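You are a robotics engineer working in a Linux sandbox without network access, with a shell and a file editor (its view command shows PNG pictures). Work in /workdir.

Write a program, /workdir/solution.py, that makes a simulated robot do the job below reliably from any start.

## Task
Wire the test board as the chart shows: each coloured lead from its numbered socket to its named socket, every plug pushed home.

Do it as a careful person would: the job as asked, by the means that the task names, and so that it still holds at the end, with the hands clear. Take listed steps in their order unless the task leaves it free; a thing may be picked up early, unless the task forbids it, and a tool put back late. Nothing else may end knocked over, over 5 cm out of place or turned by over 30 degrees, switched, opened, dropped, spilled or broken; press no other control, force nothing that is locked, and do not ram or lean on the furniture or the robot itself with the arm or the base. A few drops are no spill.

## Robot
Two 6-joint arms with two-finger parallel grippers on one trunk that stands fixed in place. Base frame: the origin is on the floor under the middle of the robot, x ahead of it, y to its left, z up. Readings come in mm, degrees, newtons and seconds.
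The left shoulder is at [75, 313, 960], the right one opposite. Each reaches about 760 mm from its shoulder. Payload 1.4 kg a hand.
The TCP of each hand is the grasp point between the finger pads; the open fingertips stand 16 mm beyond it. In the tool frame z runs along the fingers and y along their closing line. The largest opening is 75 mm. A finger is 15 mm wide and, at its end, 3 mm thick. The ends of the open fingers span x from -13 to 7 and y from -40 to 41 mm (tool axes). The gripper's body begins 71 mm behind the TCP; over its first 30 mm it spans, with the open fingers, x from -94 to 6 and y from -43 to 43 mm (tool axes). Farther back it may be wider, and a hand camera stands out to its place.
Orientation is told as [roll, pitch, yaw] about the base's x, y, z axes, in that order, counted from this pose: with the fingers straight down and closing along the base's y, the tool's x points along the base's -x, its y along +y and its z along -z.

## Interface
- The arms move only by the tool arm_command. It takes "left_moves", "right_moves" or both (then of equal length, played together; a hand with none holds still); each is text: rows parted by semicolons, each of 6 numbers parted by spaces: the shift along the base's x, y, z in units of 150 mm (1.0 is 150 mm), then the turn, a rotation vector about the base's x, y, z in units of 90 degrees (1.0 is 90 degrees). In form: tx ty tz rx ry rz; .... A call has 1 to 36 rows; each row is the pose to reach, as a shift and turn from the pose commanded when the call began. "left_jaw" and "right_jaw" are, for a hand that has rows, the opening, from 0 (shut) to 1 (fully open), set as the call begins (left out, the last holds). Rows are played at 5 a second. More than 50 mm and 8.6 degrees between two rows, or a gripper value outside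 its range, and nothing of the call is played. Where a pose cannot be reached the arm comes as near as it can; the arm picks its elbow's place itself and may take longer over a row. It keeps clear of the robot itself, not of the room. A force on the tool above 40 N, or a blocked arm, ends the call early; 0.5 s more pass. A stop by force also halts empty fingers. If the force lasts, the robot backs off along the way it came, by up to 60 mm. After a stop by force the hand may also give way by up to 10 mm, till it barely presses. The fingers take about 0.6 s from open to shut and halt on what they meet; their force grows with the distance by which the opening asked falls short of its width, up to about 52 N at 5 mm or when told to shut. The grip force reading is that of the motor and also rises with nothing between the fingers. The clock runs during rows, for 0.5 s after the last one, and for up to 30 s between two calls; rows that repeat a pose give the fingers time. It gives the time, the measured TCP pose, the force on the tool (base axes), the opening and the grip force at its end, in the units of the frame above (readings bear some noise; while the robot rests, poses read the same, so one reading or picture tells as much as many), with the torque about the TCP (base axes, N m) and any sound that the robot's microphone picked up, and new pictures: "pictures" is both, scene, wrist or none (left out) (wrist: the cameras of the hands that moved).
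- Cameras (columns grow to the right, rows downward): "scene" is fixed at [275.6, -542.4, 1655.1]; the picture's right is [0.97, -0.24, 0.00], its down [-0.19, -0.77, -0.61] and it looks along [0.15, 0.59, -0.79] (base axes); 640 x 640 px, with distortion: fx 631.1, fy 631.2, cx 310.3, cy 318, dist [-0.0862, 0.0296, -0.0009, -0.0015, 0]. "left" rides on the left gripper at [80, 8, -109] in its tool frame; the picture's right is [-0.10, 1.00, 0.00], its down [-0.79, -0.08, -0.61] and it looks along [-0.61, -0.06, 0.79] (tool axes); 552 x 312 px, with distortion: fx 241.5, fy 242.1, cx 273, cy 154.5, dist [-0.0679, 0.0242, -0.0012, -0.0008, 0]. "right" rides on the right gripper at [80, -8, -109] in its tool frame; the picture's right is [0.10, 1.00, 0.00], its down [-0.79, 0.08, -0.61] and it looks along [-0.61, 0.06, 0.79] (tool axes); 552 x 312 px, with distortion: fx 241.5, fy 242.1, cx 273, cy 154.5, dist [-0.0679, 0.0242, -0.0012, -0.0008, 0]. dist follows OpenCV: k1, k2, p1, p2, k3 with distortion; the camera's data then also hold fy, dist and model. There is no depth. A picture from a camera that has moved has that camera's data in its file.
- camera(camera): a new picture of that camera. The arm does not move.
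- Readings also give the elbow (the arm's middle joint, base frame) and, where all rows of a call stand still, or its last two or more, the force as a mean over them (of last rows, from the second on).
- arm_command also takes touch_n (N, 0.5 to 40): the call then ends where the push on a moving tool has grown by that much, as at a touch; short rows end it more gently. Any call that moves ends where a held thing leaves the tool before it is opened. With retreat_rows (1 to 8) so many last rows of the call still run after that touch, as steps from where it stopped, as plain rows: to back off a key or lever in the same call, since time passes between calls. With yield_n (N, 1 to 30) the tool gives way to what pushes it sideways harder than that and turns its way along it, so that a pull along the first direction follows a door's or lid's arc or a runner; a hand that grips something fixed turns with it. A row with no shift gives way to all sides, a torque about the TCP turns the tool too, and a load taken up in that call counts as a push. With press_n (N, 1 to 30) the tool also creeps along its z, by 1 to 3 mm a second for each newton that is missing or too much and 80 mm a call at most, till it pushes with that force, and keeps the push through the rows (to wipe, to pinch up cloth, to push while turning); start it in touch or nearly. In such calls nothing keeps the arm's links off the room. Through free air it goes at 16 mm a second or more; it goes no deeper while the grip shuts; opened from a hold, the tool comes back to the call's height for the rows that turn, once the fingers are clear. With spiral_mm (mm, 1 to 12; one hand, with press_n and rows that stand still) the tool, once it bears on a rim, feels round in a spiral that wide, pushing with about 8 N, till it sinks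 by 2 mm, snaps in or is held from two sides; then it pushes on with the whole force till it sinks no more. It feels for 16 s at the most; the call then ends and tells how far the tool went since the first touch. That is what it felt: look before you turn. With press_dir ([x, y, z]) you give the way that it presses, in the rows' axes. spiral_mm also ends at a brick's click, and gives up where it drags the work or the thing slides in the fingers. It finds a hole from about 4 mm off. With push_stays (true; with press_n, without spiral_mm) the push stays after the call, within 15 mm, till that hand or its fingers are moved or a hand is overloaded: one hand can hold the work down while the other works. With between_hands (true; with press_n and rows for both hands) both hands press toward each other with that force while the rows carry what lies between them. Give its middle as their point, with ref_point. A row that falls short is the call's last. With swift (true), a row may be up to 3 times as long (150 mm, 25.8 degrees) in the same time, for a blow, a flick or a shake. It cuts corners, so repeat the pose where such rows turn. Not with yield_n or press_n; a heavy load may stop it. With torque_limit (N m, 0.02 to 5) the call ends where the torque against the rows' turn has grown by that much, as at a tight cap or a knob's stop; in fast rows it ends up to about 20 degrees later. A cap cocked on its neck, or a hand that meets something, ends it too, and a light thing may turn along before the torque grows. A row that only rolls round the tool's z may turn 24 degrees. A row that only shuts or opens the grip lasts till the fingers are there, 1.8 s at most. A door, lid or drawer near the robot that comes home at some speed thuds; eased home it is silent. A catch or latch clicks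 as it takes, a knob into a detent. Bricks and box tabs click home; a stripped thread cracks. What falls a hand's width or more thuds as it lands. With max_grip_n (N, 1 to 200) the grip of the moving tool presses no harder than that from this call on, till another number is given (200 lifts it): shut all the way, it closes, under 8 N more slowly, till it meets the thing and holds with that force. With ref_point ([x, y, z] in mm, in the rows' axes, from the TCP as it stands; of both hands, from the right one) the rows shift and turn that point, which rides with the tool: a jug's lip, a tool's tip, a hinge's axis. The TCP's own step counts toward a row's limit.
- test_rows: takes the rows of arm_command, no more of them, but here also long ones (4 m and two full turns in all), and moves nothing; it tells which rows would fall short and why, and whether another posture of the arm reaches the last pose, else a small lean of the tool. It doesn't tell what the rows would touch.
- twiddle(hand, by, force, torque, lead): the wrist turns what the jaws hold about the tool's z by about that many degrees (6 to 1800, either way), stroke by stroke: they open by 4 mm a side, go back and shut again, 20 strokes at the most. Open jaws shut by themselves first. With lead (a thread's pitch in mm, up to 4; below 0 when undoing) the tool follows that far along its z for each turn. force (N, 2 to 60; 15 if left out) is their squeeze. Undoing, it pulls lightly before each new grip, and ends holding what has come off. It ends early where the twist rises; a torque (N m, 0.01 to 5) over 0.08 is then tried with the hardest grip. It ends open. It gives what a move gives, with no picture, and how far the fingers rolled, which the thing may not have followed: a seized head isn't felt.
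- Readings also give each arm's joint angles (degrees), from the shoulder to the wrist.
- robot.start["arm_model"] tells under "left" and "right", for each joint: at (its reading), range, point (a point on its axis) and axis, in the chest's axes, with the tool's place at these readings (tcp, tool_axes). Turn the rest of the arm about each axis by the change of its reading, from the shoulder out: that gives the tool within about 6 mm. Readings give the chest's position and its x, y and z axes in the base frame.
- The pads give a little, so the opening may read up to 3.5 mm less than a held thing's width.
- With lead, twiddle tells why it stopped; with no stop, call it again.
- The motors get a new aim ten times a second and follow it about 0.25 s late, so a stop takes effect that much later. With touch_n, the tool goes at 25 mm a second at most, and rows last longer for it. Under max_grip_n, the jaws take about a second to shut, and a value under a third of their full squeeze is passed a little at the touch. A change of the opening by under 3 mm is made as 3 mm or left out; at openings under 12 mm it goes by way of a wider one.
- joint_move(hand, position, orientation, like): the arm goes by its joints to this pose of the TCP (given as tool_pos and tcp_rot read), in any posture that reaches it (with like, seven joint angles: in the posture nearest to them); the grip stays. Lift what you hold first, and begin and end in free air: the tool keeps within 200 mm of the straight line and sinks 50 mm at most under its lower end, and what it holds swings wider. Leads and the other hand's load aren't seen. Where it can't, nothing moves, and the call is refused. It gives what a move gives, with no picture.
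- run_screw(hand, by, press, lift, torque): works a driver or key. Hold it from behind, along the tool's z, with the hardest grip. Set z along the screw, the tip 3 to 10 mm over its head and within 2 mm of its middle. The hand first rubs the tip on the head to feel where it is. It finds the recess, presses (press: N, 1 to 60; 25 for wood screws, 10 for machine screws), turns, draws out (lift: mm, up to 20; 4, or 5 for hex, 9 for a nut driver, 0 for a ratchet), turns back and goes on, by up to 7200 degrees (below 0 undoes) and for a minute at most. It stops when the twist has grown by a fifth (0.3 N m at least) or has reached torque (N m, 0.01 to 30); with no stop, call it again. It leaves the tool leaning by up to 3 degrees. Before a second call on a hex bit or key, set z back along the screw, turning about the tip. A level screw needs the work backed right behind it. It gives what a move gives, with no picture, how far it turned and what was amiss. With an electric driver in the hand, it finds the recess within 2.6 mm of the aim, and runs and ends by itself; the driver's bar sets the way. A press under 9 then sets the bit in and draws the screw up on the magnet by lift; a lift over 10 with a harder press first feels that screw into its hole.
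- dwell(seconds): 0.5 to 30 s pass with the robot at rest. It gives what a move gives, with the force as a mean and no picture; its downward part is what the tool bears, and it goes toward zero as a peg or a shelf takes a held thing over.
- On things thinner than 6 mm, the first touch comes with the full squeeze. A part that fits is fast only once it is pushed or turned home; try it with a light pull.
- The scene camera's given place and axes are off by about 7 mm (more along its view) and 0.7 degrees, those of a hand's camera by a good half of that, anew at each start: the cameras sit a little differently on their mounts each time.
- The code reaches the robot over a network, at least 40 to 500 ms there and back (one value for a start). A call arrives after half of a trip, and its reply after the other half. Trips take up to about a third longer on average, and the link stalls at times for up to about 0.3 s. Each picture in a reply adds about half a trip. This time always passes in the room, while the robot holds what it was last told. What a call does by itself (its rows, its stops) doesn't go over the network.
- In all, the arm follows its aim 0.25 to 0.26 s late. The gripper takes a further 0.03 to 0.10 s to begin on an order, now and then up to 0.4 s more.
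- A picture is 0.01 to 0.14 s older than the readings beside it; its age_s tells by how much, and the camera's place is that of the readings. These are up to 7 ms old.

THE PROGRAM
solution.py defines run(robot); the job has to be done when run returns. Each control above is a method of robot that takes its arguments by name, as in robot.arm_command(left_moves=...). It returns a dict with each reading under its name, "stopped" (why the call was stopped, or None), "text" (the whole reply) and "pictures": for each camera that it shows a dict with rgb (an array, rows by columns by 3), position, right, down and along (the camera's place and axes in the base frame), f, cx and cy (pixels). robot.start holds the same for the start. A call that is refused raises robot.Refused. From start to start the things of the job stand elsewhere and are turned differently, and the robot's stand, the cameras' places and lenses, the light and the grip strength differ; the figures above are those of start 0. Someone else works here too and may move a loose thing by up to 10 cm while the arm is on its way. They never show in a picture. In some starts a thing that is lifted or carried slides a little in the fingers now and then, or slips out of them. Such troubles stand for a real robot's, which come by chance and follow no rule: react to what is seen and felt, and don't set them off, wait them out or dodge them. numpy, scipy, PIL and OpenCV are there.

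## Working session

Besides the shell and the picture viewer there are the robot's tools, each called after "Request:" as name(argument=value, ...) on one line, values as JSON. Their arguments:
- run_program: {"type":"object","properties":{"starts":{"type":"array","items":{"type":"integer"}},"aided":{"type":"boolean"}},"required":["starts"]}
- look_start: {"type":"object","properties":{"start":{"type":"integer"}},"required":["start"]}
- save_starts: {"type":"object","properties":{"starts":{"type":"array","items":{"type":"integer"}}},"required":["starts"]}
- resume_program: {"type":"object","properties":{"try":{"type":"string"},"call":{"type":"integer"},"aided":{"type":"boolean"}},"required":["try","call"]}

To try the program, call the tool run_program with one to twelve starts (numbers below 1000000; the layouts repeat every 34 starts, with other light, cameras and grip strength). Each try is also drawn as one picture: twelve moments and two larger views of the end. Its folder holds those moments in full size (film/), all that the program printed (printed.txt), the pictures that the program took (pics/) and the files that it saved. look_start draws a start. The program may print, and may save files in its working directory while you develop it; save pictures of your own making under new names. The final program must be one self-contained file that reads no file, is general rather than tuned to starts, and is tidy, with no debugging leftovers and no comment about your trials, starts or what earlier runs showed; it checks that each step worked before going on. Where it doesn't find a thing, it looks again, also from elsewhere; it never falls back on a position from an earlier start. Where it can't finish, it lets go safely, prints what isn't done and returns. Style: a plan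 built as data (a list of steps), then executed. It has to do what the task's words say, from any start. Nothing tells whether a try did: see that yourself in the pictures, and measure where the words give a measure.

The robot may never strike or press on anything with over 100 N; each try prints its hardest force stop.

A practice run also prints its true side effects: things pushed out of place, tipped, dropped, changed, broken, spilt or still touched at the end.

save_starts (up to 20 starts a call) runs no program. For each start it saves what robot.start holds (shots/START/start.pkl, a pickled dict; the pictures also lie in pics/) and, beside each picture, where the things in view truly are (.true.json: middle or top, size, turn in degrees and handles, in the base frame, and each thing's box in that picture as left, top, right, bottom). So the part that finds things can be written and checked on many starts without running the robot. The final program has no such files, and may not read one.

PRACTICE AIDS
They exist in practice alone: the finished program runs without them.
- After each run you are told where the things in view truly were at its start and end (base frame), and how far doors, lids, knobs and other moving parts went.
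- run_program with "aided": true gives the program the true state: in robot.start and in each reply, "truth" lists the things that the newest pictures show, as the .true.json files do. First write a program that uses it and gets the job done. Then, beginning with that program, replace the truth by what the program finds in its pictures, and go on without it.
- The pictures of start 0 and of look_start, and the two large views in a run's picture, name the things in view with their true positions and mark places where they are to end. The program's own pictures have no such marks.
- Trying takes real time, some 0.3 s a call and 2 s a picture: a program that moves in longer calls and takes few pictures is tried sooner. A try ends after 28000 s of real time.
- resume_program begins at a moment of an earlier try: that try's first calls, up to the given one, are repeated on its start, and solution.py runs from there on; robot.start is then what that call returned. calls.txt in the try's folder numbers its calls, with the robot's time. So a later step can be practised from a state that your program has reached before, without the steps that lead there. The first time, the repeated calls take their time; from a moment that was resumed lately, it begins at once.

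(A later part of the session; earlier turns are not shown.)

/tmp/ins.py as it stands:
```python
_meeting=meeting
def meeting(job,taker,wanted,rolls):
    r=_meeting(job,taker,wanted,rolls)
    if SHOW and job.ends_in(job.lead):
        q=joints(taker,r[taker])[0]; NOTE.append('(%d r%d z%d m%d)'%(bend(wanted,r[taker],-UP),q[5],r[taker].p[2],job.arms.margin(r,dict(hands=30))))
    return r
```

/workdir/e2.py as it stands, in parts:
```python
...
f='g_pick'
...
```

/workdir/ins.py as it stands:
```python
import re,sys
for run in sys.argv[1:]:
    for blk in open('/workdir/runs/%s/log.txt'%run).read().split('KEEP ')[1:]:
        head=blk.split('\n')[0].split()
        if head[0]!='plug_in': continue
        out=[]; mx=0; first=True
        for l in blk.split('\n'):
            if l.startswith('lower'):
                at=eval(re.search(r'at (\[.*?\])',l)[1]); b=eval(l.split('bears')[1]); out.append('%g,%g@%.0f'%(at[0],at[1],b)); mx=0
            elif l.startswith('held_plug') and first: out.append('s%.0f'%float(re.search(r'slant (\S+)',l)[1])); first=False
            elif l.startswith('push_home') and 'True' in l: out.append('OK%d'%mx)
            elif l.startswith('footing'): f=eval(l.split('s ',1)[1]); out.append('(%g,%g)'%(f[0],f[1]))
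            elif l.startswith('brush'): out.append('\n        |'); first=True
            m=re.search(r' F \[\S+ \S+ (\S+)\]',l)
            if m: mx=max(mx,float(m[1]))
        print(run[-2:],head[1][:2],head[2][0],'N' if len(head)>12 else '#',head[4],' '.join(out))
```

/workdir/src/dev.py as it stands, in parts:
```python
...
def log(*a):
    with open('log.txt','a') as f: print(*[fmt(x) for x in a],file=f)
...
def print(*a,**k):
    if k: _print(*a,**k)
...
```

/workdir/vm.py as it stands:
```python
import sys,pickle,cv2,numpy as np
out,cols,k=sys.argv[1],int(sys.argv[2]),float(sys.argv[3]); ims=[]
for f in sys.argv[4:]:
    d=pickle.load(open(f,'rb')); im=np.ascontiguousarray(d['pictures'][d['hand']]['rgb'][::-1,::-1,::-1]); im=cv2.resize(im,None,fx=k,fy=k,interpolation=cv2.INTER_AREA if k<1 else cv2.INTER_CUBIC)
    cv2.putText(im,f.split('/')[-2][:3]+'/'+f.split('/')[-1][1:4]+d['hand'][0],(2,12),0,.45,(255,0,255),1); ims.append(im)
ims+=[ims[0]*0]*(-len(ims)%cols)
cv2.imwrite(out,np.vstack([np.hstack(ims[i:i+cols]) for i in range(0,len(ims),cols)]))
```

View /workdir/runs/043_start1026/film.png

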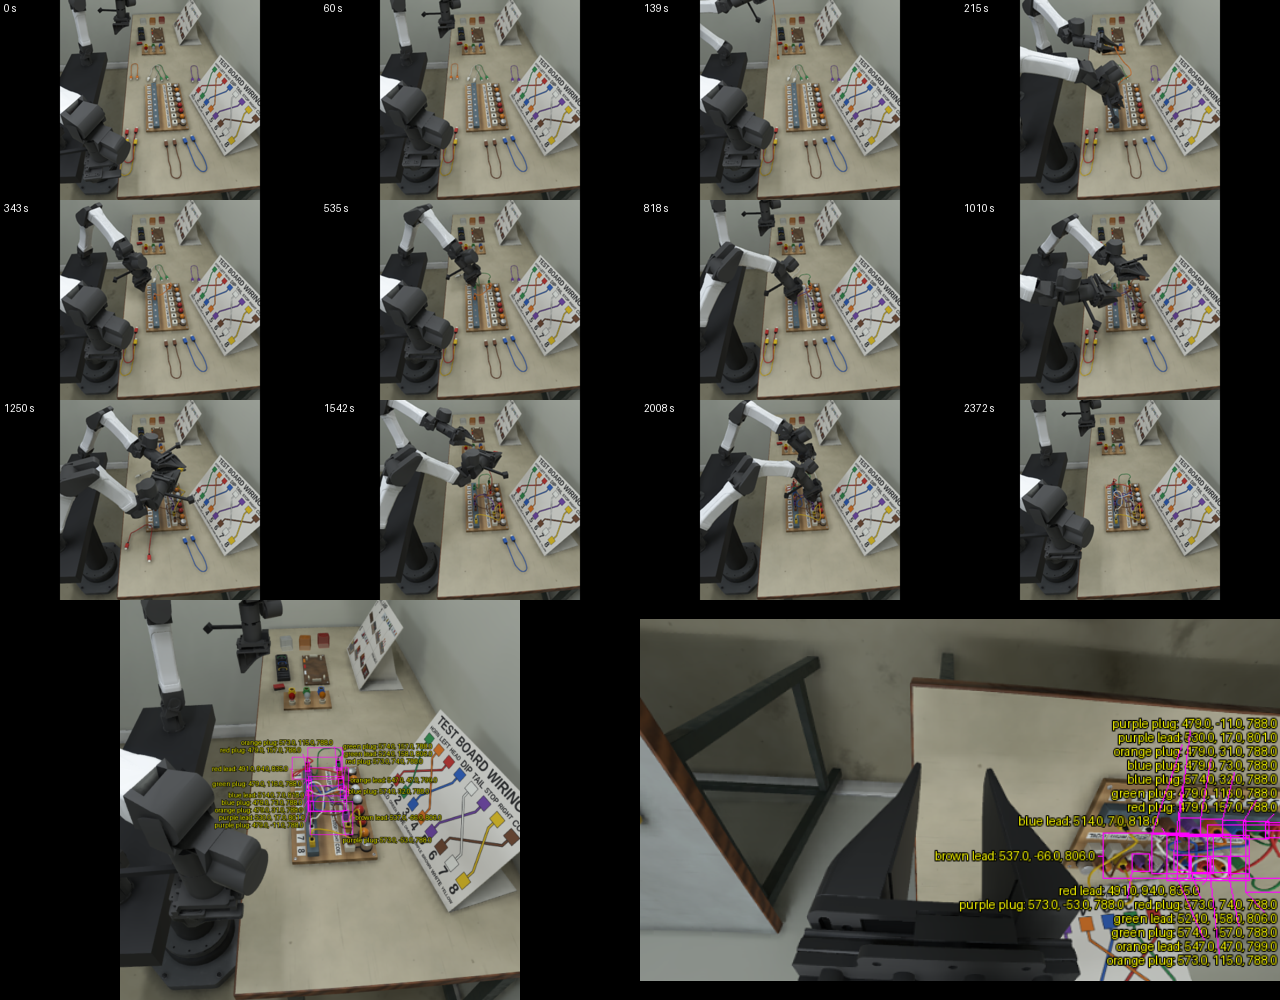

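```bash
cd /workdir && python3 ins.py 043_start{1026,1021,1039,1047} 2>&1 | awk 'length>75' | cut -c1-520; ./K 043_start1047 1228 14 . 170; ./K 043_start1047 1261 40 . 150 | head -8; ./K 043_start1047 1278 10 . 170;  python3 vm.py v/m1.png 3 1 $(for c in 1228 1261 1278; do ./K 043_start1047 $c 99 look | awk '{printf "runs/043_start1047/v%03d.pkl ",$3}'; done)
```

```text
26 ye r # 721 s40 -1.5,0@-5 (-1.7,-0.7) 0.7,0.7@-5 (0.6,-0.5) 2.8,1.8@-4 (2.1,0.6) -3,1.2@-7 OK19
26 re l N 828 s37 -1.5,0@-8 (-1.6,-1.4) 0.6,1.4@-9 (0.3,0.9) 2.7,0.5@-8 (1.3,0.1) -0,0.4@-7 (0,-0.2) -3.7,0.5@-7 OK13
26 wh r N 1156 s35 -1.5,0@-17 (-5.7,1) 3.9,-1@-15 (-3.4,-0.6) 7.6,-0.3@-18 7.6,-0.3@-19 7.6,-0.3@-19
21 gr l # 293 s33 -1.5,0@4 (11.7,-0.8) -8.8,0.8@4 (3.8,2.4) -10.6,-1@4 (1,1) -12.8,-2@2 (-3.2,-1.6) -13,-0.6@3 (-2.6,-1) 
21 re l N 857 s35 -1.5,0@-4 (1.5,-0.9) -3.5,0.9@-4 (-1,0.2) -5.7,0.7@-7 OK14
21 wh l N 1165 s34 -1.5,0@-6 (2.7,-1.7) -4.5,1.7@-10 (4,-2.6) -9.9,4.4@-7 (7.5,6.6) -12.9,-2.6@-6 (-11.4,-4.2) -4.8,1.5@-6 (0.6,-2) 
        | s34 -6.7,3.3@-10 (4.4,-1.9) -13,5.2@-9 (-6.8,5.5) -9.8,-0.3@-9 (-1.5,-5) -10.6,4.7@-12 (2.3,-1.4) 
        | s35 -13,6.4@-7 (-10.5,3.7) -7.2,2.8@-7 (-4.3,1.4) -5.2,1.5@-7 OK18
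21 wh l # 1390 s34 -1.5,0@-7 (13.4,-3.8) -8.8,3.8@-4 (1.8,2.1) -6.7,2@-3 (2.2,-0.5) -10.2,2.4@-4 (0.1,0.4) -12.5,2.1@-5 OK13
39 wh r N 1090 s34 -1.5,0@-12 (0.3,1.4) -3.6,-1.4@-11 (-2.1,-0.7) 1.1,-0.7@-10 (-1.4,-1.5) 5,0.9@-7 (2.6,-0.6) 7.5,1.6@-7 (5.5,0.4) 
47 or l N 101 s34 -1.5,0@-4 (-0.9,1.7) 0.4,-1.7@-3 (3.6,1) -3.1,-2.2@-7 OK13
47 ye r # 811 s35 -1.5,0@2 (30.8,1.6) -8.8,-1.6@3 (22.7,-0.5) -12.3,-1.1@4 (17.9,-2.7) -13,0.8@5 (17.5,0.5) -13,0@-8 -13,0@-7 -13,0@-7
mv l [558.1 136.3 811] [0.2 -35.4 0.6] err [-1.2 -0.1 3.7] F [-2 0.9 7.1] w 14.9
mv l [558.5 136.3 810.1] [0.3 -35.4 0.6] err [-0.8 -0.1 3.5] F [-7.4 1.5 7.4] w 14.9
mv l [558.5 136.3 810.1] [0.3 -35.4 0.6] err [-0.8 -0.1 4.2] F [-7.3 3.2 7] w 14.9
mv l [558.7 137 809.5] [0.3 -35.3 0.7] err [-0.6 0.6 4.4] F [-7.8 3.2 9.2] w 14.9
lower at [-1.5 0 0] bears -9.5
look l 199
mv l [557.6 137.3 808.6] [0.2 -35.2 0.7] err [14.6 -3.5 11.2] F [-1.14 0.09 7.8] w 14.9
mv l [557.2 137.2 807.1] [0.3 -35 0.7] err [20.8 -5.3 15.9] F [-3.26 0.44 10.81] w 14.9
mv l [554.7 136.4 803.3] [0.2 -35.1 0.5] err [26.9 -8.3 18.7] F [1.25 -0.51 11.35] w 14.9
mv l [554.8 137.9 801] [0.3 -34.8 0.7] err [33 -8.4 21.7] F [1.57 -0.83 14.78] w 14.9  [heard: snap]
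mv l [557.3 136.7 803.9] [0.2 -35.3 0.9] err [13.8 -3.9 9.9] F [-1 0.4 6.1] w 14.9
push_home True None
mv l [558.7 136.9 805.7] [0.2 -35.7 1] err [15.3 -3.7 11.8] F [-0.33 0.08 0.07] w 27.8  ["left hand out of reach approached as far as the arm can: row 1 row 1: the arm ca
mv l [499 139.7 856.6] [0.1 -35.8 0.7] err [-13 3.8 -14.1] F [4.1 -1.3 -0.7] w 27.8
KEEP take_from_helper blue left call 1261 real 02:39:46 {right: front}
look r 200
held_plug 36.53 [-11.3 -0.1 8.2] slant 89.48 lean 108.04 centre [593.6 -81.2 937]
mv l [499 139.7 856.6] [0.1 -35.8 0.7] err [-13 3.8 -14] F [3.99 -1.15 -0.69] w 27.8
mv l [262.5 433.7 986.5] [-0.2 -0.4 0.2] err [-17.5 3.7 -13.5] F [-2.9 -2.1 -2] w 27.8
mv l [280.6 430.5 999.4] [-0.2 -0.1 -0.5] err [0.6 0.5 -0.6] F [-2.29 -1.46 -1.6] w 27.8
meeting left [570.2 136.9 1055] [-101.9 -59.5 52.5] 31.24 right [583.2 100.7 1049.7] [-57.3 -24.1 113.3] 32.11 margin 35.37
mv r [584.2 99.3 1050.2] [-56.8 -23.6 112.9] err [1 -1.4 0.6] F [-3.9 -3.6 -2] w 13
fit_board 202.13 d [-0.4 0 -0.5]
fit_board 202.13 d [-0.4 0 -0.5]
gapes True 3 True
STEPFAILin blue its firsthas come out again [plug_in]
mv r [282.1 -429.1 1001.8] [0.1 -0.2 -0.1] err [2.1 0.9 1.8] F [-1.78 1.16 -1.08] w 34.1
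mv r [282 -429.1 1001.8] [0.1 -0.2 -0.1] err [2 0.9 1.8] F [0.48 -0.21 0.6] w 34.1
mv l [468.3 176.4 911.6] [0.1 -34.2 0.5] err [2 -0.9 -1.6] F [-0.3 0.6 0.4] w 14.9
mv l [467.6 178.5 998.8] [-55.9 25.2 28.9] err [1.3 1.2 -1.2] F [0.03 -0.61 1.17] w 14.9
mv l [467.1 177.8 1258.1] [-79.6 -0.1 32.7] err [0.8 0.5 -1.9] F [-0.74 -0.3 -2.26] w 14.9  [heard: pop]
mv l [470.3 176.8 1260.3] [-79.8 -0.3 33.1] err [4 -0.5 0.3] F [-4.37 -1.64 -3.53] w 14.9
```

View /workdir/v/m1.png

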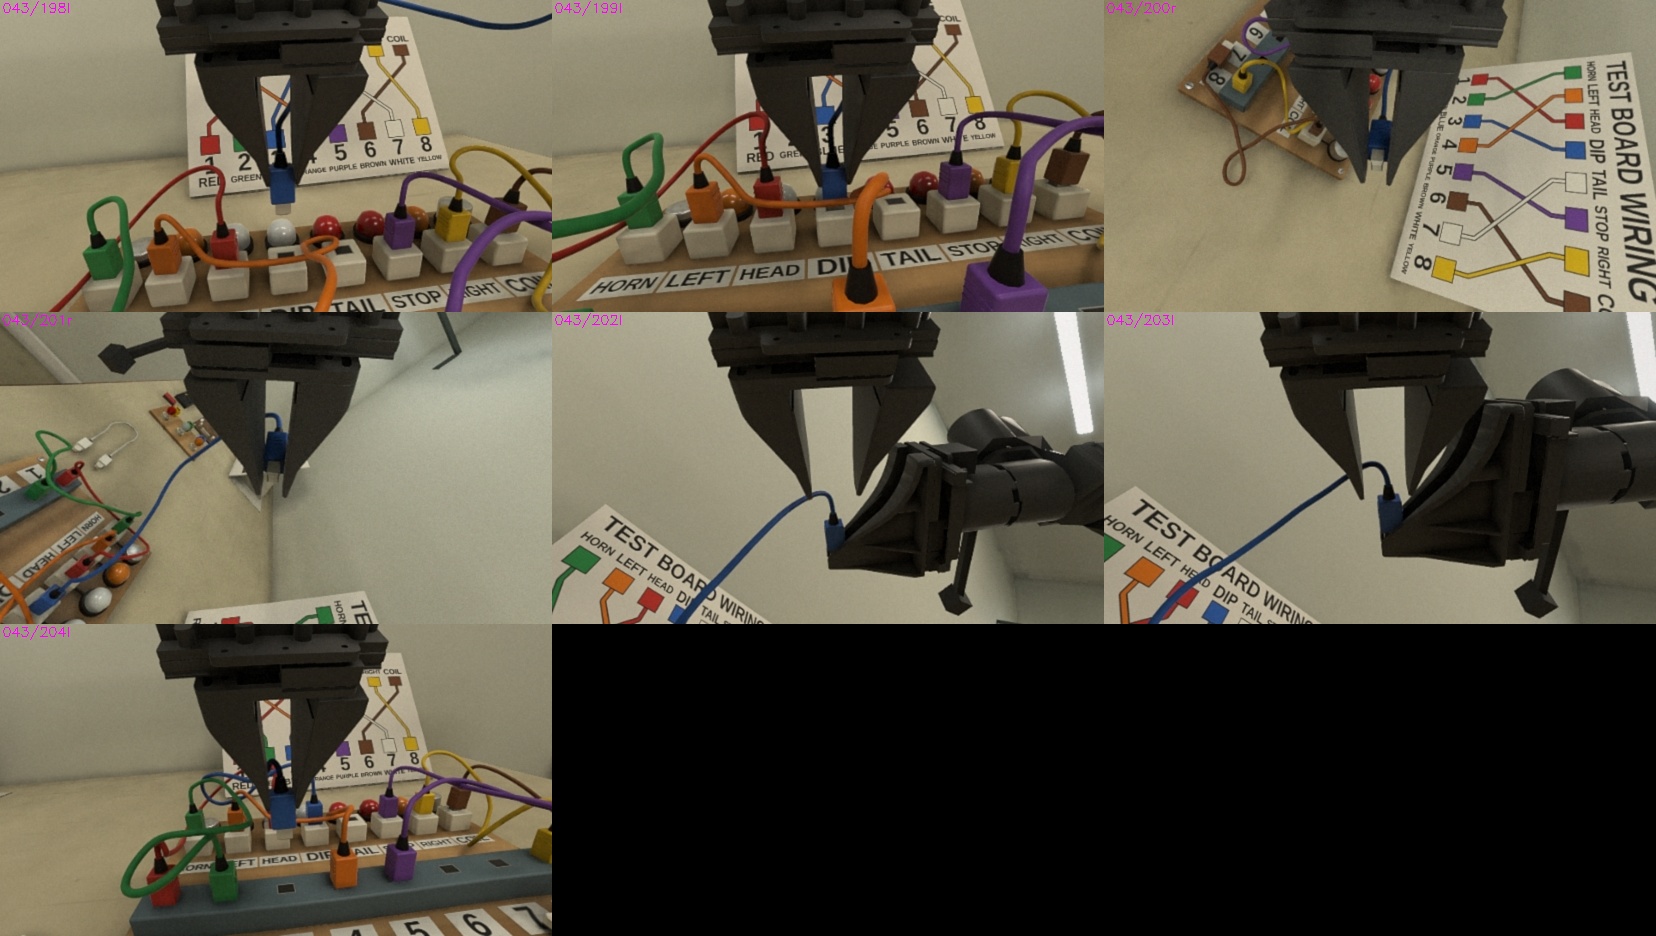

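```bash
cd /workdir && ./K 043_start1047 811 200 'held|fit_b|lower|foot|look|push|brush' 120 | head -24;  ./K 043_start1021 293 200 'held|fit_b|lower|foot|look|push|brush' 120 | head -14; L() { ./K $1 $2 999 look | awk -v r=$1 '{printf "runs/%s/v%03d.pkl ",r,$3}' | cut -d' ' -f$3; }; python3 vm.py v/m1.png 3 1 $(L 043_start1047 811 1,2,5) $(L 043_start1021 293 1,2,4) $(L 043_start1021 1390 1,2,3) $(L 043_start1026 1156 1,2,4) $(L 043_start1021 1165 1,2,4)
```

```text
look r 142
held_plug 34.05 [8.1 -0.6 27.2] slant 34.51 lean 1 centre [480.7 -32.6 838.4]
fit_board 243.92 d [-1.2 -1.7 -0.9]
fit_board 243.92 d [-1.2 -1.7 -0.9]
lower at [-1.5 0 0] bears 2.4
look r 143
push_home False 1.09
fit_board 287.79 d [-2.9 -0.4 -3.2]
held_plug 27.37 [7.7 -0.4 27] slant 33.09 lean 2.55 centre [480 -32.8 810.2]
footing [30.8 1.6 0]
lower at [-8.8 -1.6 0] bears 3.4
look r 144
push_home False 1.83
fit_board 290.47 d [-2.7 -0.4 -3.2]
held_plug 26.55 [7.9 -0.5 27.2] slant 33.65 lean 1.79 centre [472.8 -34.9 809.8]
footing [22.7 -0.5 0]
lower at [-12.3 -1.1 0] bears 4.4
look r 145
push_home False 1.98
fit_board 278.73 d [-3.1 0.2 -2.6]
held_plug 26.27 [8 -0.5 27.2] slant 33.72 lean 1.47 centre [468.5 -36.2 810.4]
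footing [17.9 -2.7 0]
lower at [-13 0.8 0] bears 4.9
look r 146
look l 74
held_plug 14.79 [5.8 -0.5 21.8] slant 33.49 lean 1.82 centre [379.2 166.4 843.7]
held_plug 21.18 [5.7 0.6 28.8] slant 66.94 lean 31.64 centre [389.7 167.4 836.3]
fit_board 411.74 d [0.5 1.6 -0.9]
fit_board 411.74 d [0.5 1.6 -0.9]
lower at [-1.5 0 0] bears 3.8
look l 75
push_home False 1.21
fit_board 466.16 d [-0.4 1.4 -1.1]
held_plug 14.87 [5.6 -1.3 21.4] slant 33 lean 0.84 centre [377.4 169.3 804.8]
footing [11.7 -0.8 0]
lower at [-8.8 0.8 0] bears 4.5
look l 76
push_home False 1.9
```

View /workdir/v/m1.png

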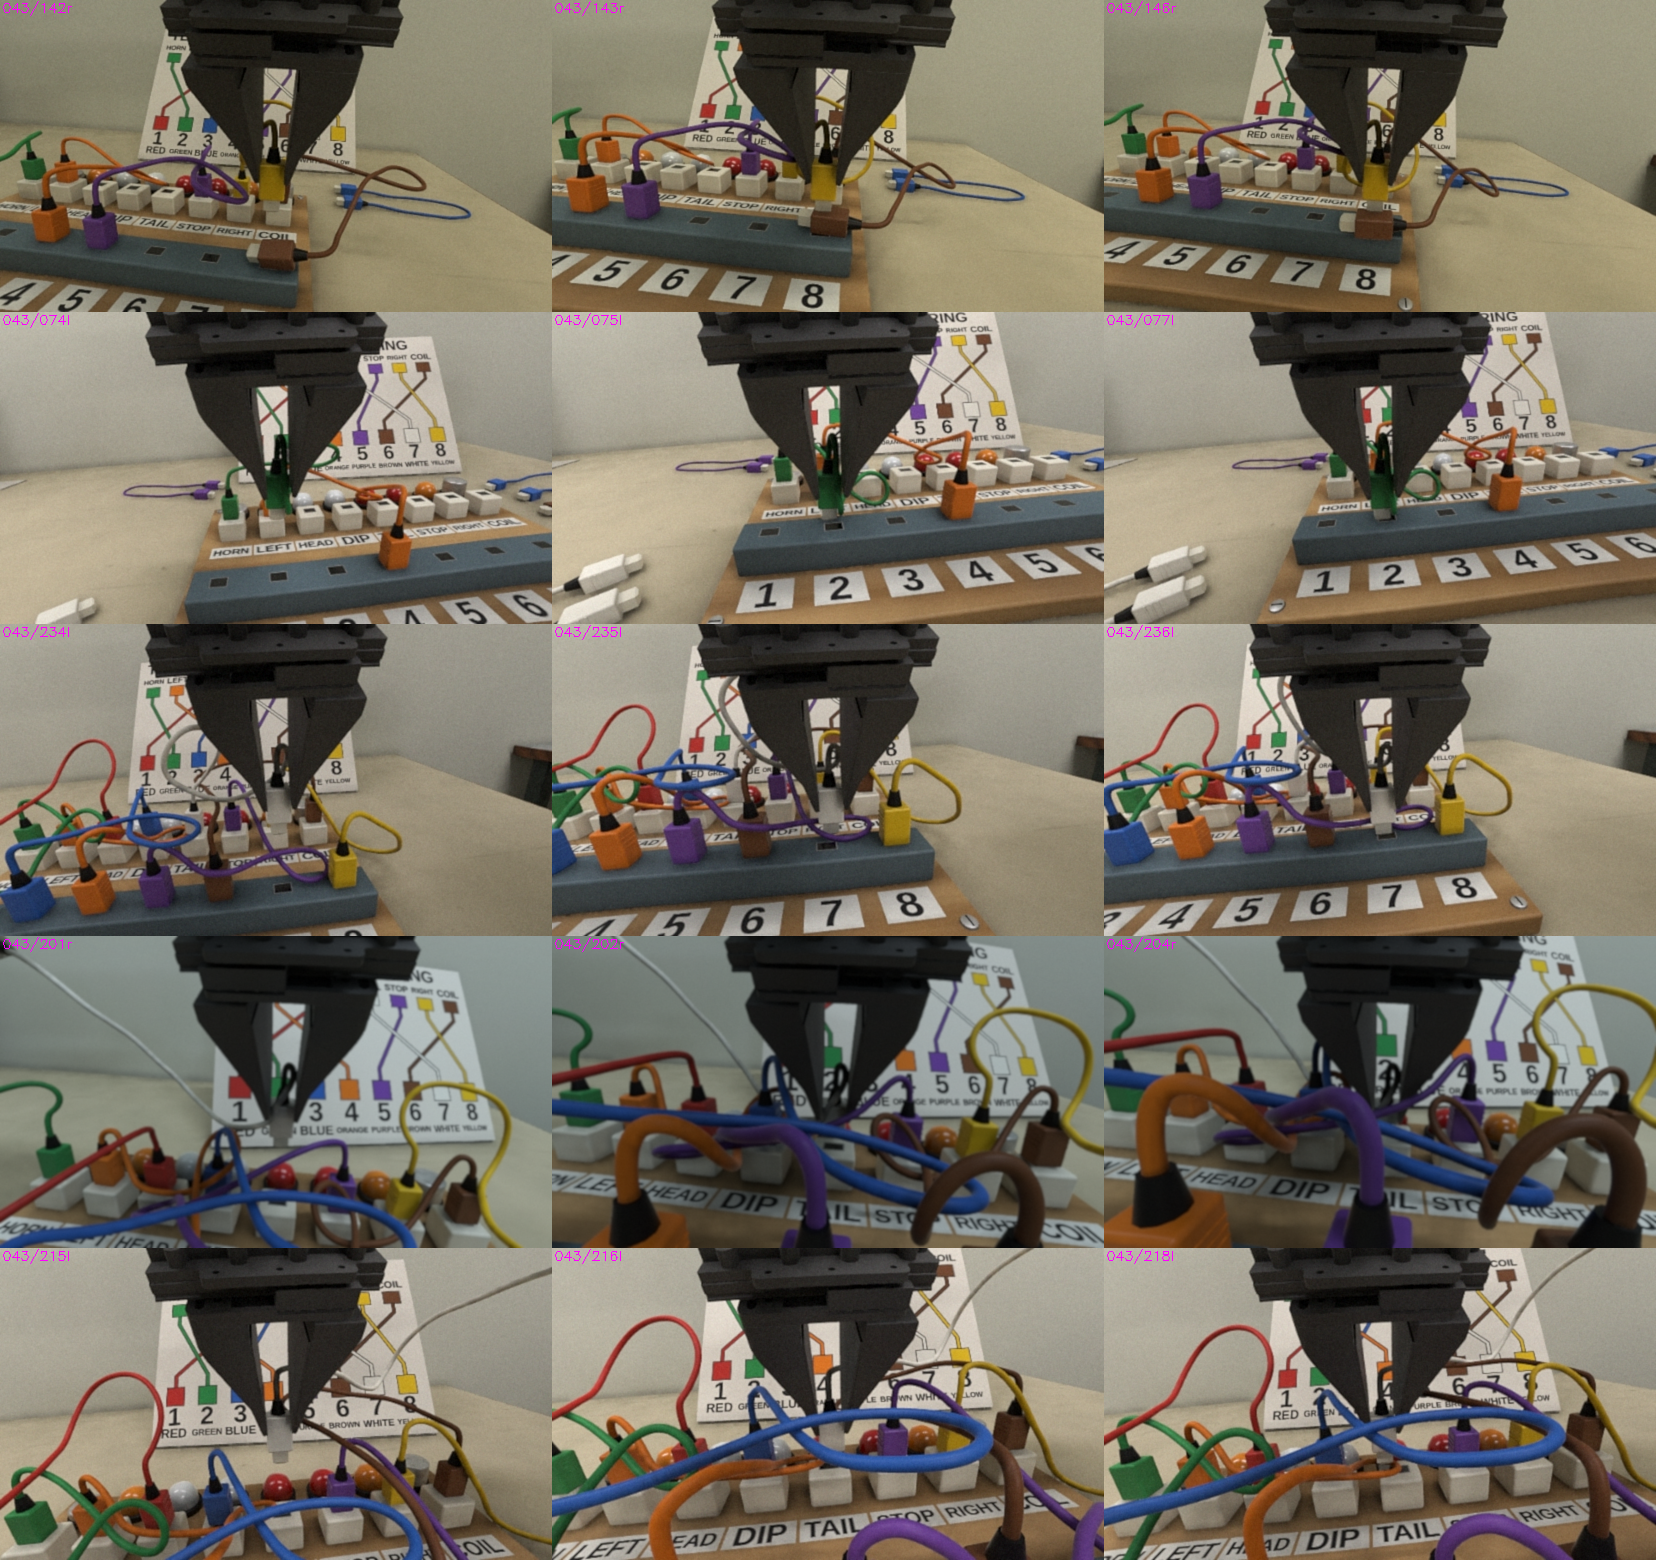

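```bash
cd /workdir && grep -nE "pop|thud" runs/043*/log.txt | cut -c1-200 | sed 's/runs.043_start//; s/.log.txt//'; ./K 043_start1047 662 16 . 170; L() { ./K $1 $2 999 look | awk -v r=$1 '{printf "runs/%s/v%03d.pkl ",r,$3}' | cut -d' ' -f$3; }; python3 vm.py v/m1.png 3 1 $(L 043_start1047 662 1-3) $(L 043_start1047 700 1) $(L 043_start1047 759 1-3) $(L 043_start1047 794 1-2)
```

```text
1026:929:  mv r t 1112.7 [379.8, -235.5, 1258.1] [-178.9, -70.1, -149.7] err [-0.2, 1.0, -1.9] F [-1.75, -1.05, -2.86] w 15.4  ['heard: thud']
1047:1132:  mv r t 1372.6 [281.8, -429.3, 1001.2] [-0.1, -0.4, -0.5] err [1.8, 0.7, 1.2] F [-2.9, 2.4, -2.0] w 28.8  ['heard: pop']
1047:1784:  mv l t 2149.4 [467.1, 177.8, 1258.1] [-79.6, -0.1, 32.7] err [0.8, 0.5, -1.9] F [-0.74, -0.3, -2.26] w 14.9  ['heard: pop']
1047:1940:  mv l t 2338.3 [467.9, 175.9, 1257.3] [-79.9, 0.3, 33.1] err [0.8, -1.4, -2.7] F [3.23, 0.52, 1.54] w 14.9  ['heard: pop']
mv l [462.6 50.5 815.6] [0.1 -33.8 1] err [-0.1 1.5 3.3] F [-1.5 0.2 4.1] w 14.9
mv l [462.6 50.5 815.2] [0.1 -33.8 1] err [-0.1 1.5 4.1] F [-1.4 0.3 4.2] w 14.9
mv l [462.6 50.6 814.5] [0.1 -33.8 1] err [-0.1 1.6 4.6] F [-1.9 1.2 7.4] w 14.9
mv l [462.8 50.4 813.5] [-0 -33.8 1] err [0.1 1.4 4.4] F [-2.1 1.5 7.3] w 14.9
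mv l [463.2 51 812.6] [-0 -33.9 1.1] err [0.5 2 4.2] F [-2.4 0.4 6.6] w 14.9
mv l [463.2 50.9 812.5] [-0 -33.9 1.1] err [0.5 1.9 4.8] F [-3.3 1.7 7.7] w 14.9
mv l [463.4 50.8 811.3] [0.1 -33.8 1] err [0.7 1.8 4.3] F [-7.1 4.4 9.1] w 14.9
lower at [-4.9 -1.6 0] bears -7.4
look l 120
mv l [462.1 50.4 811] [0.1 -33.8 0.8] err [12.8 -4.9 11.2] F [1.37 -1.36 8.63] w 14.9
mv l [461.9 50.7 809.2] [0.1 -33.6 0.9] err [16.3 -6.4 13.9] F [-1.67 0.97 13.31] w 14.9
mv l [461.1 51 804.9] [-0.1 -33.6 1.1] err [20.4 -8.4 14.5] F [-0.39 0.64 11.05] w 14.9  [heard: snap]
mv l [462.2 50.7 805.7] [-0 -33.8 1.1] err [13.9 -5.1 10] F [1.6 -0.3 8.5] w 14.9
push_home True None
mv l [463.2 50.7 807.6] [-0 -34.2 1.2] err [14.9 -5.1 11.9] F [-0.49 0.51 0.31] w 27.6  ["left hand out of reach approached as far as the arm can: row 1 row 1: the arm ca
mv l [403.6 54.9 859.7] [-0 -34.2 0.9] err [-14.6 5.1 -14.1] F [2.4 -1.5 -0.5] w 27.8
```

View /workdir/v/m1.png

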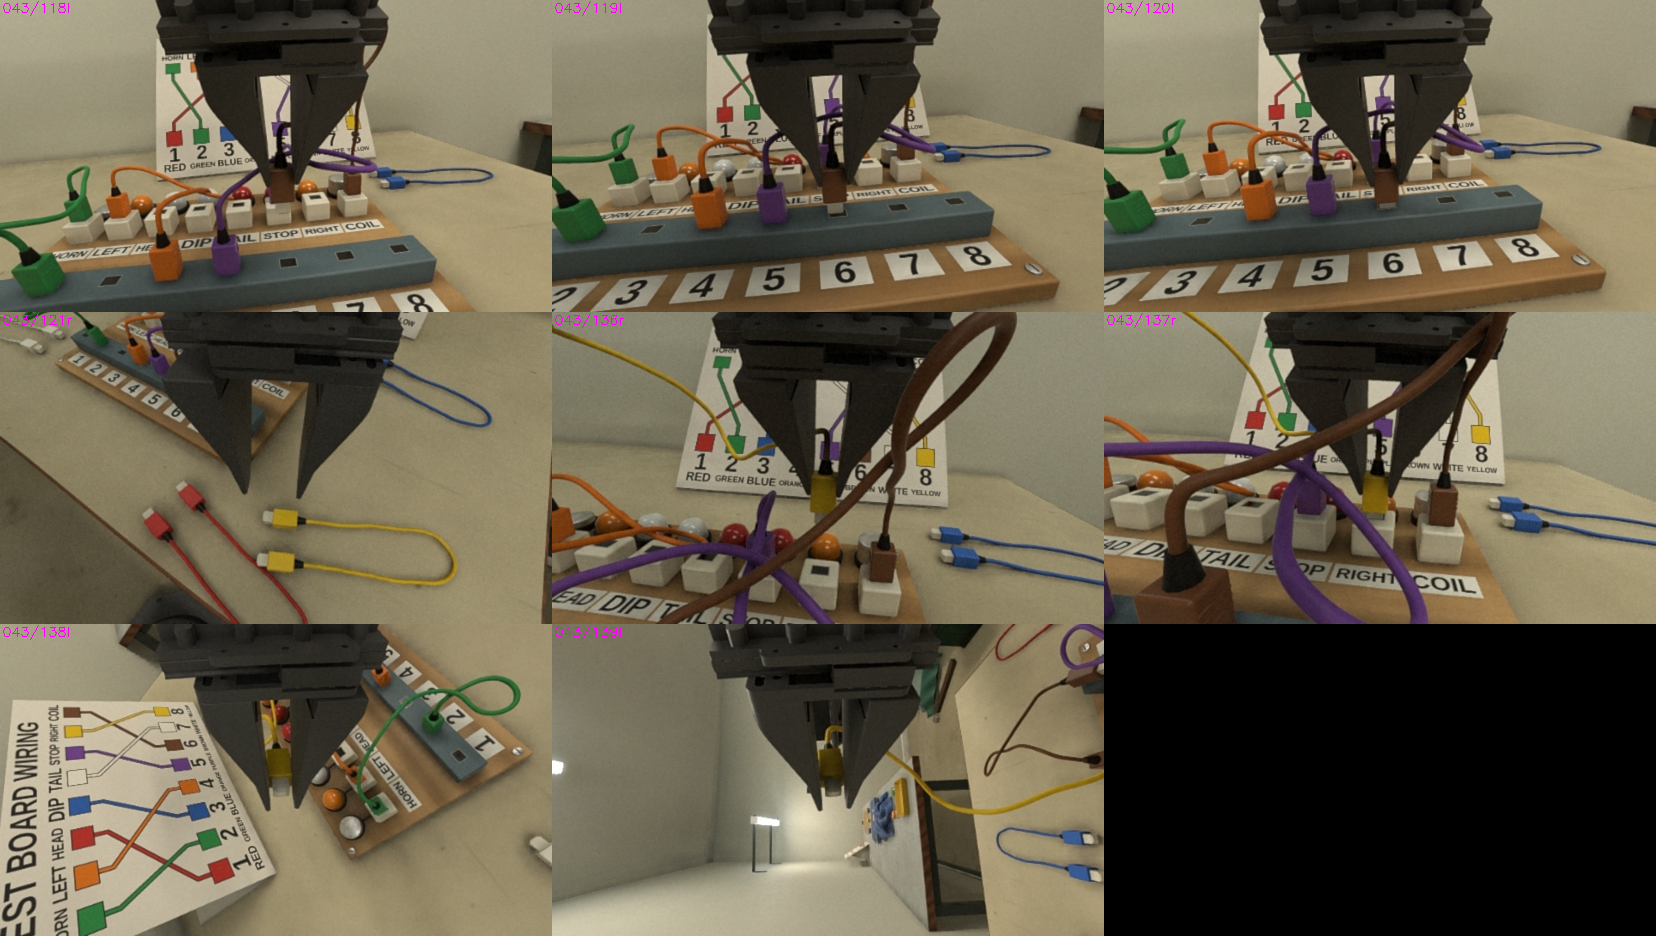

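```bash
cd /workdir && grep -h -A2 "push_home .* True" runs/043_start10{26,39}/log.txt | grep -v "^--" | grep -v push_home | sed -E 's/ +mv (.) t [0-9.]+ //; s/\[[^]]*\] err/err/; s/, / /g' | cut -c1-130 | head -24; grep -h "can't" runs/043*/log.txt | grep -oE "row [0-9].*" | sed -E 's/[0-9]+/N/g' | sort | uniq -c; grep -c "out of reach" runs/043*/log.txt; grep -m2 -h -B0 "out of reach" runs/043_start1047/calls.txt | cut -c1-600; ls runs/043_start1047 | grep -v pkl
```

```text
[546.9 130.1 796.1] err [3.9 -0.1 3.2] F [0.16 -0.51 1.38] w 28.1  
[505.3 128.2 860.4] err [2.3 -0.2 -1.8] F [3.7 -1.3 -1.8] w 28.1  
[452.5 42.0 801.6] err [3.4 -0.5 2.9] F [-3.02 2.3 1.22] w 27.8  
[409.4 39.0 866.0] err [1.8 -1.4 -1.1] F [5.3 -3.1 -1.1] w 27.8  
[539.2 170.6 790.3] err [3.9 0.4 2.9] F [-2.88 0.88 0.81] w 28.1  
[496.7 167.9 855.5] err [2.6 -0.6 -0.3] F [4.0 -1.0 -1.4] w 28.1  
[443.8 130.6 800.0] err [4.6 -0.3 4.2] F [-0.81 0.3 2.25] w 27.8  
[402.3 127.3 866.5] err [1.5 -1.1 0.5] F [3.1 -0.5 -2.2] w 27.8  
[547.7 -52.7 794.6] err [2.4 -0.0 1.7] F [-5.49 -2.76 0.75] w 27.8  
[507.5 -51.1 860.0] err [1.7 0.8 -2.5] F [6.6 2.5 0.5] w 27.8  
[455.2 -8.3 805.5] err [2.9 0.6 2.9] F [-0.83 -0.52 1.76] w 27.8  
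[414.7 -7.7 871.7] err [0.8 0.2 -1.0] F [1.9 0.4 -1.8] w 27.8  
[549.9 -134.4 792.2] err [2.1 0.7 1.6] F [-2.42 -0.61 0.98] w 28.1  
[509.1 -134.2 858.9] err [1.5 0.9 -0.8] F [5.5 1.6 -0.5] w 28.1  
[447.4 -53.5 796.3] err [2.5 1.0 2.6] F [-0.69 -0.05 1.42] w 27.8  
[406.5 -51.5 862.4] err [0.5 1.3 -1.2] F [3.6 1.5 -0.7] w 27.8  
[556.2 -88.6 797.6] err [6.8 2.6 5.2] F [-2.05 -0.74 2.26] w 28.1  
[509.8 -88.5 860.4] err [1.4 2.2 -0.6] F [5.9 2.2 -0.5] w 28.1  
[454.8 -135.7 797.2] err [3.8 0.0 3.0] F [-0.88 -0.03 2.17] w 27.8  
[405.6 -133.6 858.8] err [1.1 1.3 -0.6] F [4.1 2.0 -0.5] w 27.8  
[546.1 85.4 795.2] err [11.5 -3.8 8.9] F [0.58 -0.42 3.8] w 27.8  
[494.7 86.3 854.4] err [2.4 -0.7 0.3] F [4.7 -2.2 -0.3] w 28.1  
[455.4 168.0 804.0] err [5.1 -1.4 3.2] F [-0.24 -0.19 1.69] w 27.8  
[413.0 166.0 870.3] err [2.3 -1.8 -0.0] F [6.2 -0.6 -0.8] w 27.8  
     10 row N (row N: the arm can't take that pose from this posture; short by N.N mm and N.N degree"]
runs/043_start1021/log.txt:0
runs/043_start1026/log.txt:0
runs/043_start1039/log.txt:0
runs/043_start1047/log.txt:13
calls.txt
film
film.png
log.txt
pics
printed.txt
solution.py
```

```bash
cd /workdir && grep -n -B1 "out of reach" runs/043_start1047/log.txt | grep -v "^--" | sed -E 's/ +mv (.) t / \1 /; s/, / /g; s/\.[0-9]+//g; s/hand out of reach approached as far as the arm can//' | cut -c1-200 | head -26; sed -n '1259,1261p' runs/043_start1047/calls.txt | cut -c1-700
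```

```text
252-push_home 0s True None
253: l 278 [555 219 804] [0 -33 0] err [14 -2 10] F [2 -0 0] w 27  ["left : row 1 (row 1: the arm can't take that pose from this posture; short by 0 mm and 3 degree"]
309-push_home 0s True None
310: l 357 [466 135 806] [-0 -33 1] err [14 -4 9] F [-2 1 1] w 27  ["left : row 1 (row 1: the arm can't take that pose from this posture; short by 0 mm and 4 degree"]
433-push_home 0s True None
434: l 517 [558 262 804] [0 -33 0] err [13 -2 8] F [-0 0 0] w 28  ["left : row 1 (row 1: the arm can't take that pose from this posture; short by 0 mm and 4 degree"]
698-push_home 0s True None
699: l 836 [561 52 800] [0 -35 0] err [17 -2 16] F [-0 0 0] w 28  ["left : row 1 (row 1: the arm can't take that pose from this posture; short by 0 mm and 5 degree"]
769-push_home 0s True None
770: l 923 [461 92 804] [0 -33 1] err [13 -4 8] F [-3 2 1] w 28  ["left : row 1 (row 1: the arm can't take that pose from this posture; short by 0 mm and 4 degree"]
921-push_home 0s True None
922: l 1106 [564 -33 810] [0 -33 0] err [9 -2 13] F [0 -0 0] w 27  ['left : row 1 (row 1: the arm is stretched; short by 0 mm and 3 degrees)']
994-push_home 0s True None
995: l 1197 [463 50 807] [-0 -34 1] err [14 -5 11] F [-0 0 0] w 27  ["left : row 1 (row 1: the arm can't take that pose from this posture; short by 0 mm and 4 degree"]
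1611-push_home 0s True None
1612: l 1929 [456 261 805] [0 -31 0] err [16 -0 9] F [0 0 0] w 28  ["left : row 1 (row 1: the arm can't take that pose from this posture; short by 0 mm and 4 degree"]
1745-push_home 0s True None
1746: l 2096 [558 136 805] [0 -35 1] err [15 -3 11] F [-0 0 0] w 27  ["left : row 1 (row 1: the arm can't take that pose from this posture; short by 0 mm and 4 degree"]
1900-push_home 0s True None
1901: l 2272 [557 137 804] [0 -35 0] err [16 -2 13] F [0 0 0] w 28  ["left : row 1 (row 1: the arm can't take that pose from this posture; short by 0 mm and 4 degree"]
2065-push_home 0s True None
2066: l 2476 [557 138 807] [-0 -32 1] err [19 -7 12] F [-0 0 0] w 27  ["left : row 1 (row 1: the arm can't take that pose from this posture; short by 0 mm and 5 degree"]
2417- r 2936 [418 -42 1067] [20 -19 16] err [3 -1 0] F [3 1 2] w 39  
2418: r 2937 [409 -54 1093] [20 -19 16] err [2 3 -8] F [-0 -0 -3] w 39  ['right : row 3 (row 3: joint 4 at its end (1 is at the shoulder); short by 8 mm and 0 degrees)']
2419:STEPFAIL catch blue a pose is out of reach ['catch' 'hang_lead' 'travel' 'travel']
1259 2093.9 s arm_command
1260 2096.1 s arm_command
1261 2097.8 s arm_command
```

```bash
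cd /workdir && cat > tr.py <<'E'
import sys,re
for a in sys.argv[1:]:
    run,c=a.split(':'); on=False; out=[]; last=None
    for l in open(f'/workdir/runs/{run}/log.txt'):
        if l.startswith('KEEP'): on=l.split()[5]==c
        if not on: continue
        if l.startswith('  mv'): last=re.findall(r'\[([^\]]*)\]',l)
        if l.startswith('lower'):
            p=eval(last[0]); e=eval(last[2]); F=eval(last[3]); out.append('\n  %.1f %.1f %.1f e(%.0f %.0f %.0f) F(%.0f %.0f %.0f)'%(*p,*e,*F))
        if l.startswith('push_home'): out.append(' '+l.split(None,2)[2].strip())
        if l.startswith('held_plug'): out.append(' h%.0f(%s)'%(float(l.split()[2]),re.findall(r'\[([^\]]*)\]',l)[0]))
        if l.startswith('fit_board'): out.append(' b%.0f'%float(l.split()[2]))
        if l.startswith('footing'): out.append(' f'+l.split(None,2)[2].strip())
        if l.startswith('brush'): out.append(' BRUSH')
    print(a,''.join(out))
E
python3 tr.py 043_start1021:1165 043_start1039:1090 043_start1026:1156 043_start1026:1354 043_start1026:828
```

```text
043_start1021:1165  h29(8.6, 0.5, 27.2) b-74
  468.5 42.2 814.8 e(3 -2 7) F(-3 0 9) False 2.18 b-65 h28(9.1, 0.3, 27.8) f[2.7, -1.7, 0.0]
  470.9 41.5 813.6 e(8 -4 10) F(-4 2 10) False 2.0 b-78 h28(8.9, 0.2, 27.5) f[4.0, -2.6, 0.0]
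  467.3 50.1 817.2 e(10 2 10) F(-3 3 10) False 5.96 b-23 h32(8.6, 0.2, 27.4) f[7.5, 6.6, 0.0]
  456.2 39.5 814.9 e(2 -2 6) F(-2 0 9) False 2.09 b-28 h33(9.2, 0.2, 27.8) f[-11.4, -4.2, 0.0]
  465.9 42.3 815.0 e(4 -3 7) F(-3 1 8) False 2.38 b-24 h36(8.3, 0.2, 27.2) f[0.6, -2.0, 0.0] BRUSH h32(8.3, 0.2, 27.7)
  469.5 42.7 814.1 e(10 -5 9) F(1 -1 9) False 3.19 b-41 h35(8.0, 0.1, 27.8) f[4.4, -1.9, 0.0]
  459.5 49.4 814.1 e(6 0 8) F(-2 1 11) False 2.51 b-6 h33(8.3, -0.0, 28.0) f[-6.8, 5.5, 0.0]
  463.4 39.6 814.2 e(7 -4 8) F(-2 1 10) False 2.76 b-18 h33(7.8, 0.1, 27.6) f[-1.5, -5.0, 0.0]
  467.7 43.1 813.8 e(12 -6 11) F(-1 1 10) False 2.04 b-40 h28(8.0, 0.2, 27.7) f[2.3, -1.4, 0.0] BRUSH h32(8.1, 0.2, 28.2)
  456.4 48.0 814.5 e(4 -2 7) F(-3 2 9) False 2.27 b-24 h31(8.5, 0.1, 28.6) f[-10.5, 3.7, 0.0]
  461.2 45.4 814.7 e(3 -1 7) F(-4 3 8) False 2.26 b-42 h29(7.9, 0.1, 28.2) f[-4.3, 1.4, 0.0]
  463.7 43.7 813.6 e(3 -2 6) F(-2 0 9) True None
043_start1039:1090  h36(8.6, 0.0, 26.9) b-81
  464.6 31.2 811.4 e(5 1 9) F(-5 -4 9) False 1.95 b-17 h29(8.1, 0.0, 26.6) f[0.3, 1.4, 0.0]
  462.0 29.0 811.5 e(5 0 9) F(-4 -4 10) False 2.09 b-4 h28(8.6, 0.0, 27.1) f[-2.1, -0.7, 0.0]
  463.3 28.5 811.6 e(1 -0 8) F(-3 -0 10) False 1.04 b-3 h32(8.5, 0.1, 27.1) f[-1.4, -1.5, 0.0]
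  465.4 29.3 812.2 e(-0 -1 5) F(0 2 10) False 2.78 b-18 h34(8.2, 0.1, 26.8) f[2.6, -0.6, 0.0]
  468.5 30.2 812.3 e(0 -1 5) F(-0 1 8) False 2.43 b-36 h33(8.3, 0.1, 26.9) f[5.5, 0.4, 0.0] BRUSH h36(8.5, 0.1, 27.1)
  458.4 29.2 808.5 e(-1 -2 4) F(-1 -1 8) True None
043_start1026:1156  h19(8.4, -1.0, 25.0) h20(5.5, -0.5, 32.2) b-88
  569.0 -0.3 806.2 e(6 1 11) F(-8 -5 10) False 1.99 b-62 h20(8.7, -1.4, 25.5) f[-5.7, 1.0, 0.0]
  570.8 -1.9 806.6 e(2 1 9) F(-1 2 9) False 1.79 b-36 h21(8.9, -1.6, 25.5) f[-3.4, -0.6, 0.0]
  574.3 0.2 796.7 e(2 2 3) F(5 3 2) False 27.97 h18(8.0, -1.2, 24.5) h23(5.7, -0.8, 28.0)
  574.9 -0.2 796.0 e(2 2 3) F(-4 -3 1) False 27.03 h17(9.9, -1.2, 27.0) h20(6.8, -0.8, 26.9)
  573.2 0.3 798.7 e(1 2 3) F(0 0 2) False 31.25
043_start1026:1354  h26(8.3, -0.3, 27.4) b-74
  562.2 -2.0 812.8 e(-0 0 6) F(-1 0 6) True None
043_start1026:828  h29(8.1, 0.1, 28.3) b-58
  560.4 79.7 813.4 e(2 -1 7) F(-2 0 8) False 3.05 b-15 h29(8.0, 0.1, 28.5) f[-1.6, -1.4, 0.0]
  562.9 81.8 813.0 e(2 -1 7) F(-2 -1 10) False 4.06 b-17 h28(7.9, -0.0, 28.4) f[0.3, 0.9, 0.0]
  564.2 81.0 812.8 e(1 -0 7) F(-2 0 10) False 2.82 b-20 h29(8.1, -0.1, 28.6) f[1.3, 0.1, 0.0]
  561.9 80.8 813.2 e(2 -1 6) F(0 -0 8) False 2.26 b-22 h30(8.0, -0.0, 28.5) f[0.0, -0.2, 0.0]
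  558.6 81.3 812.6 e(2 -0 5) F(-6 2 9) True None
```

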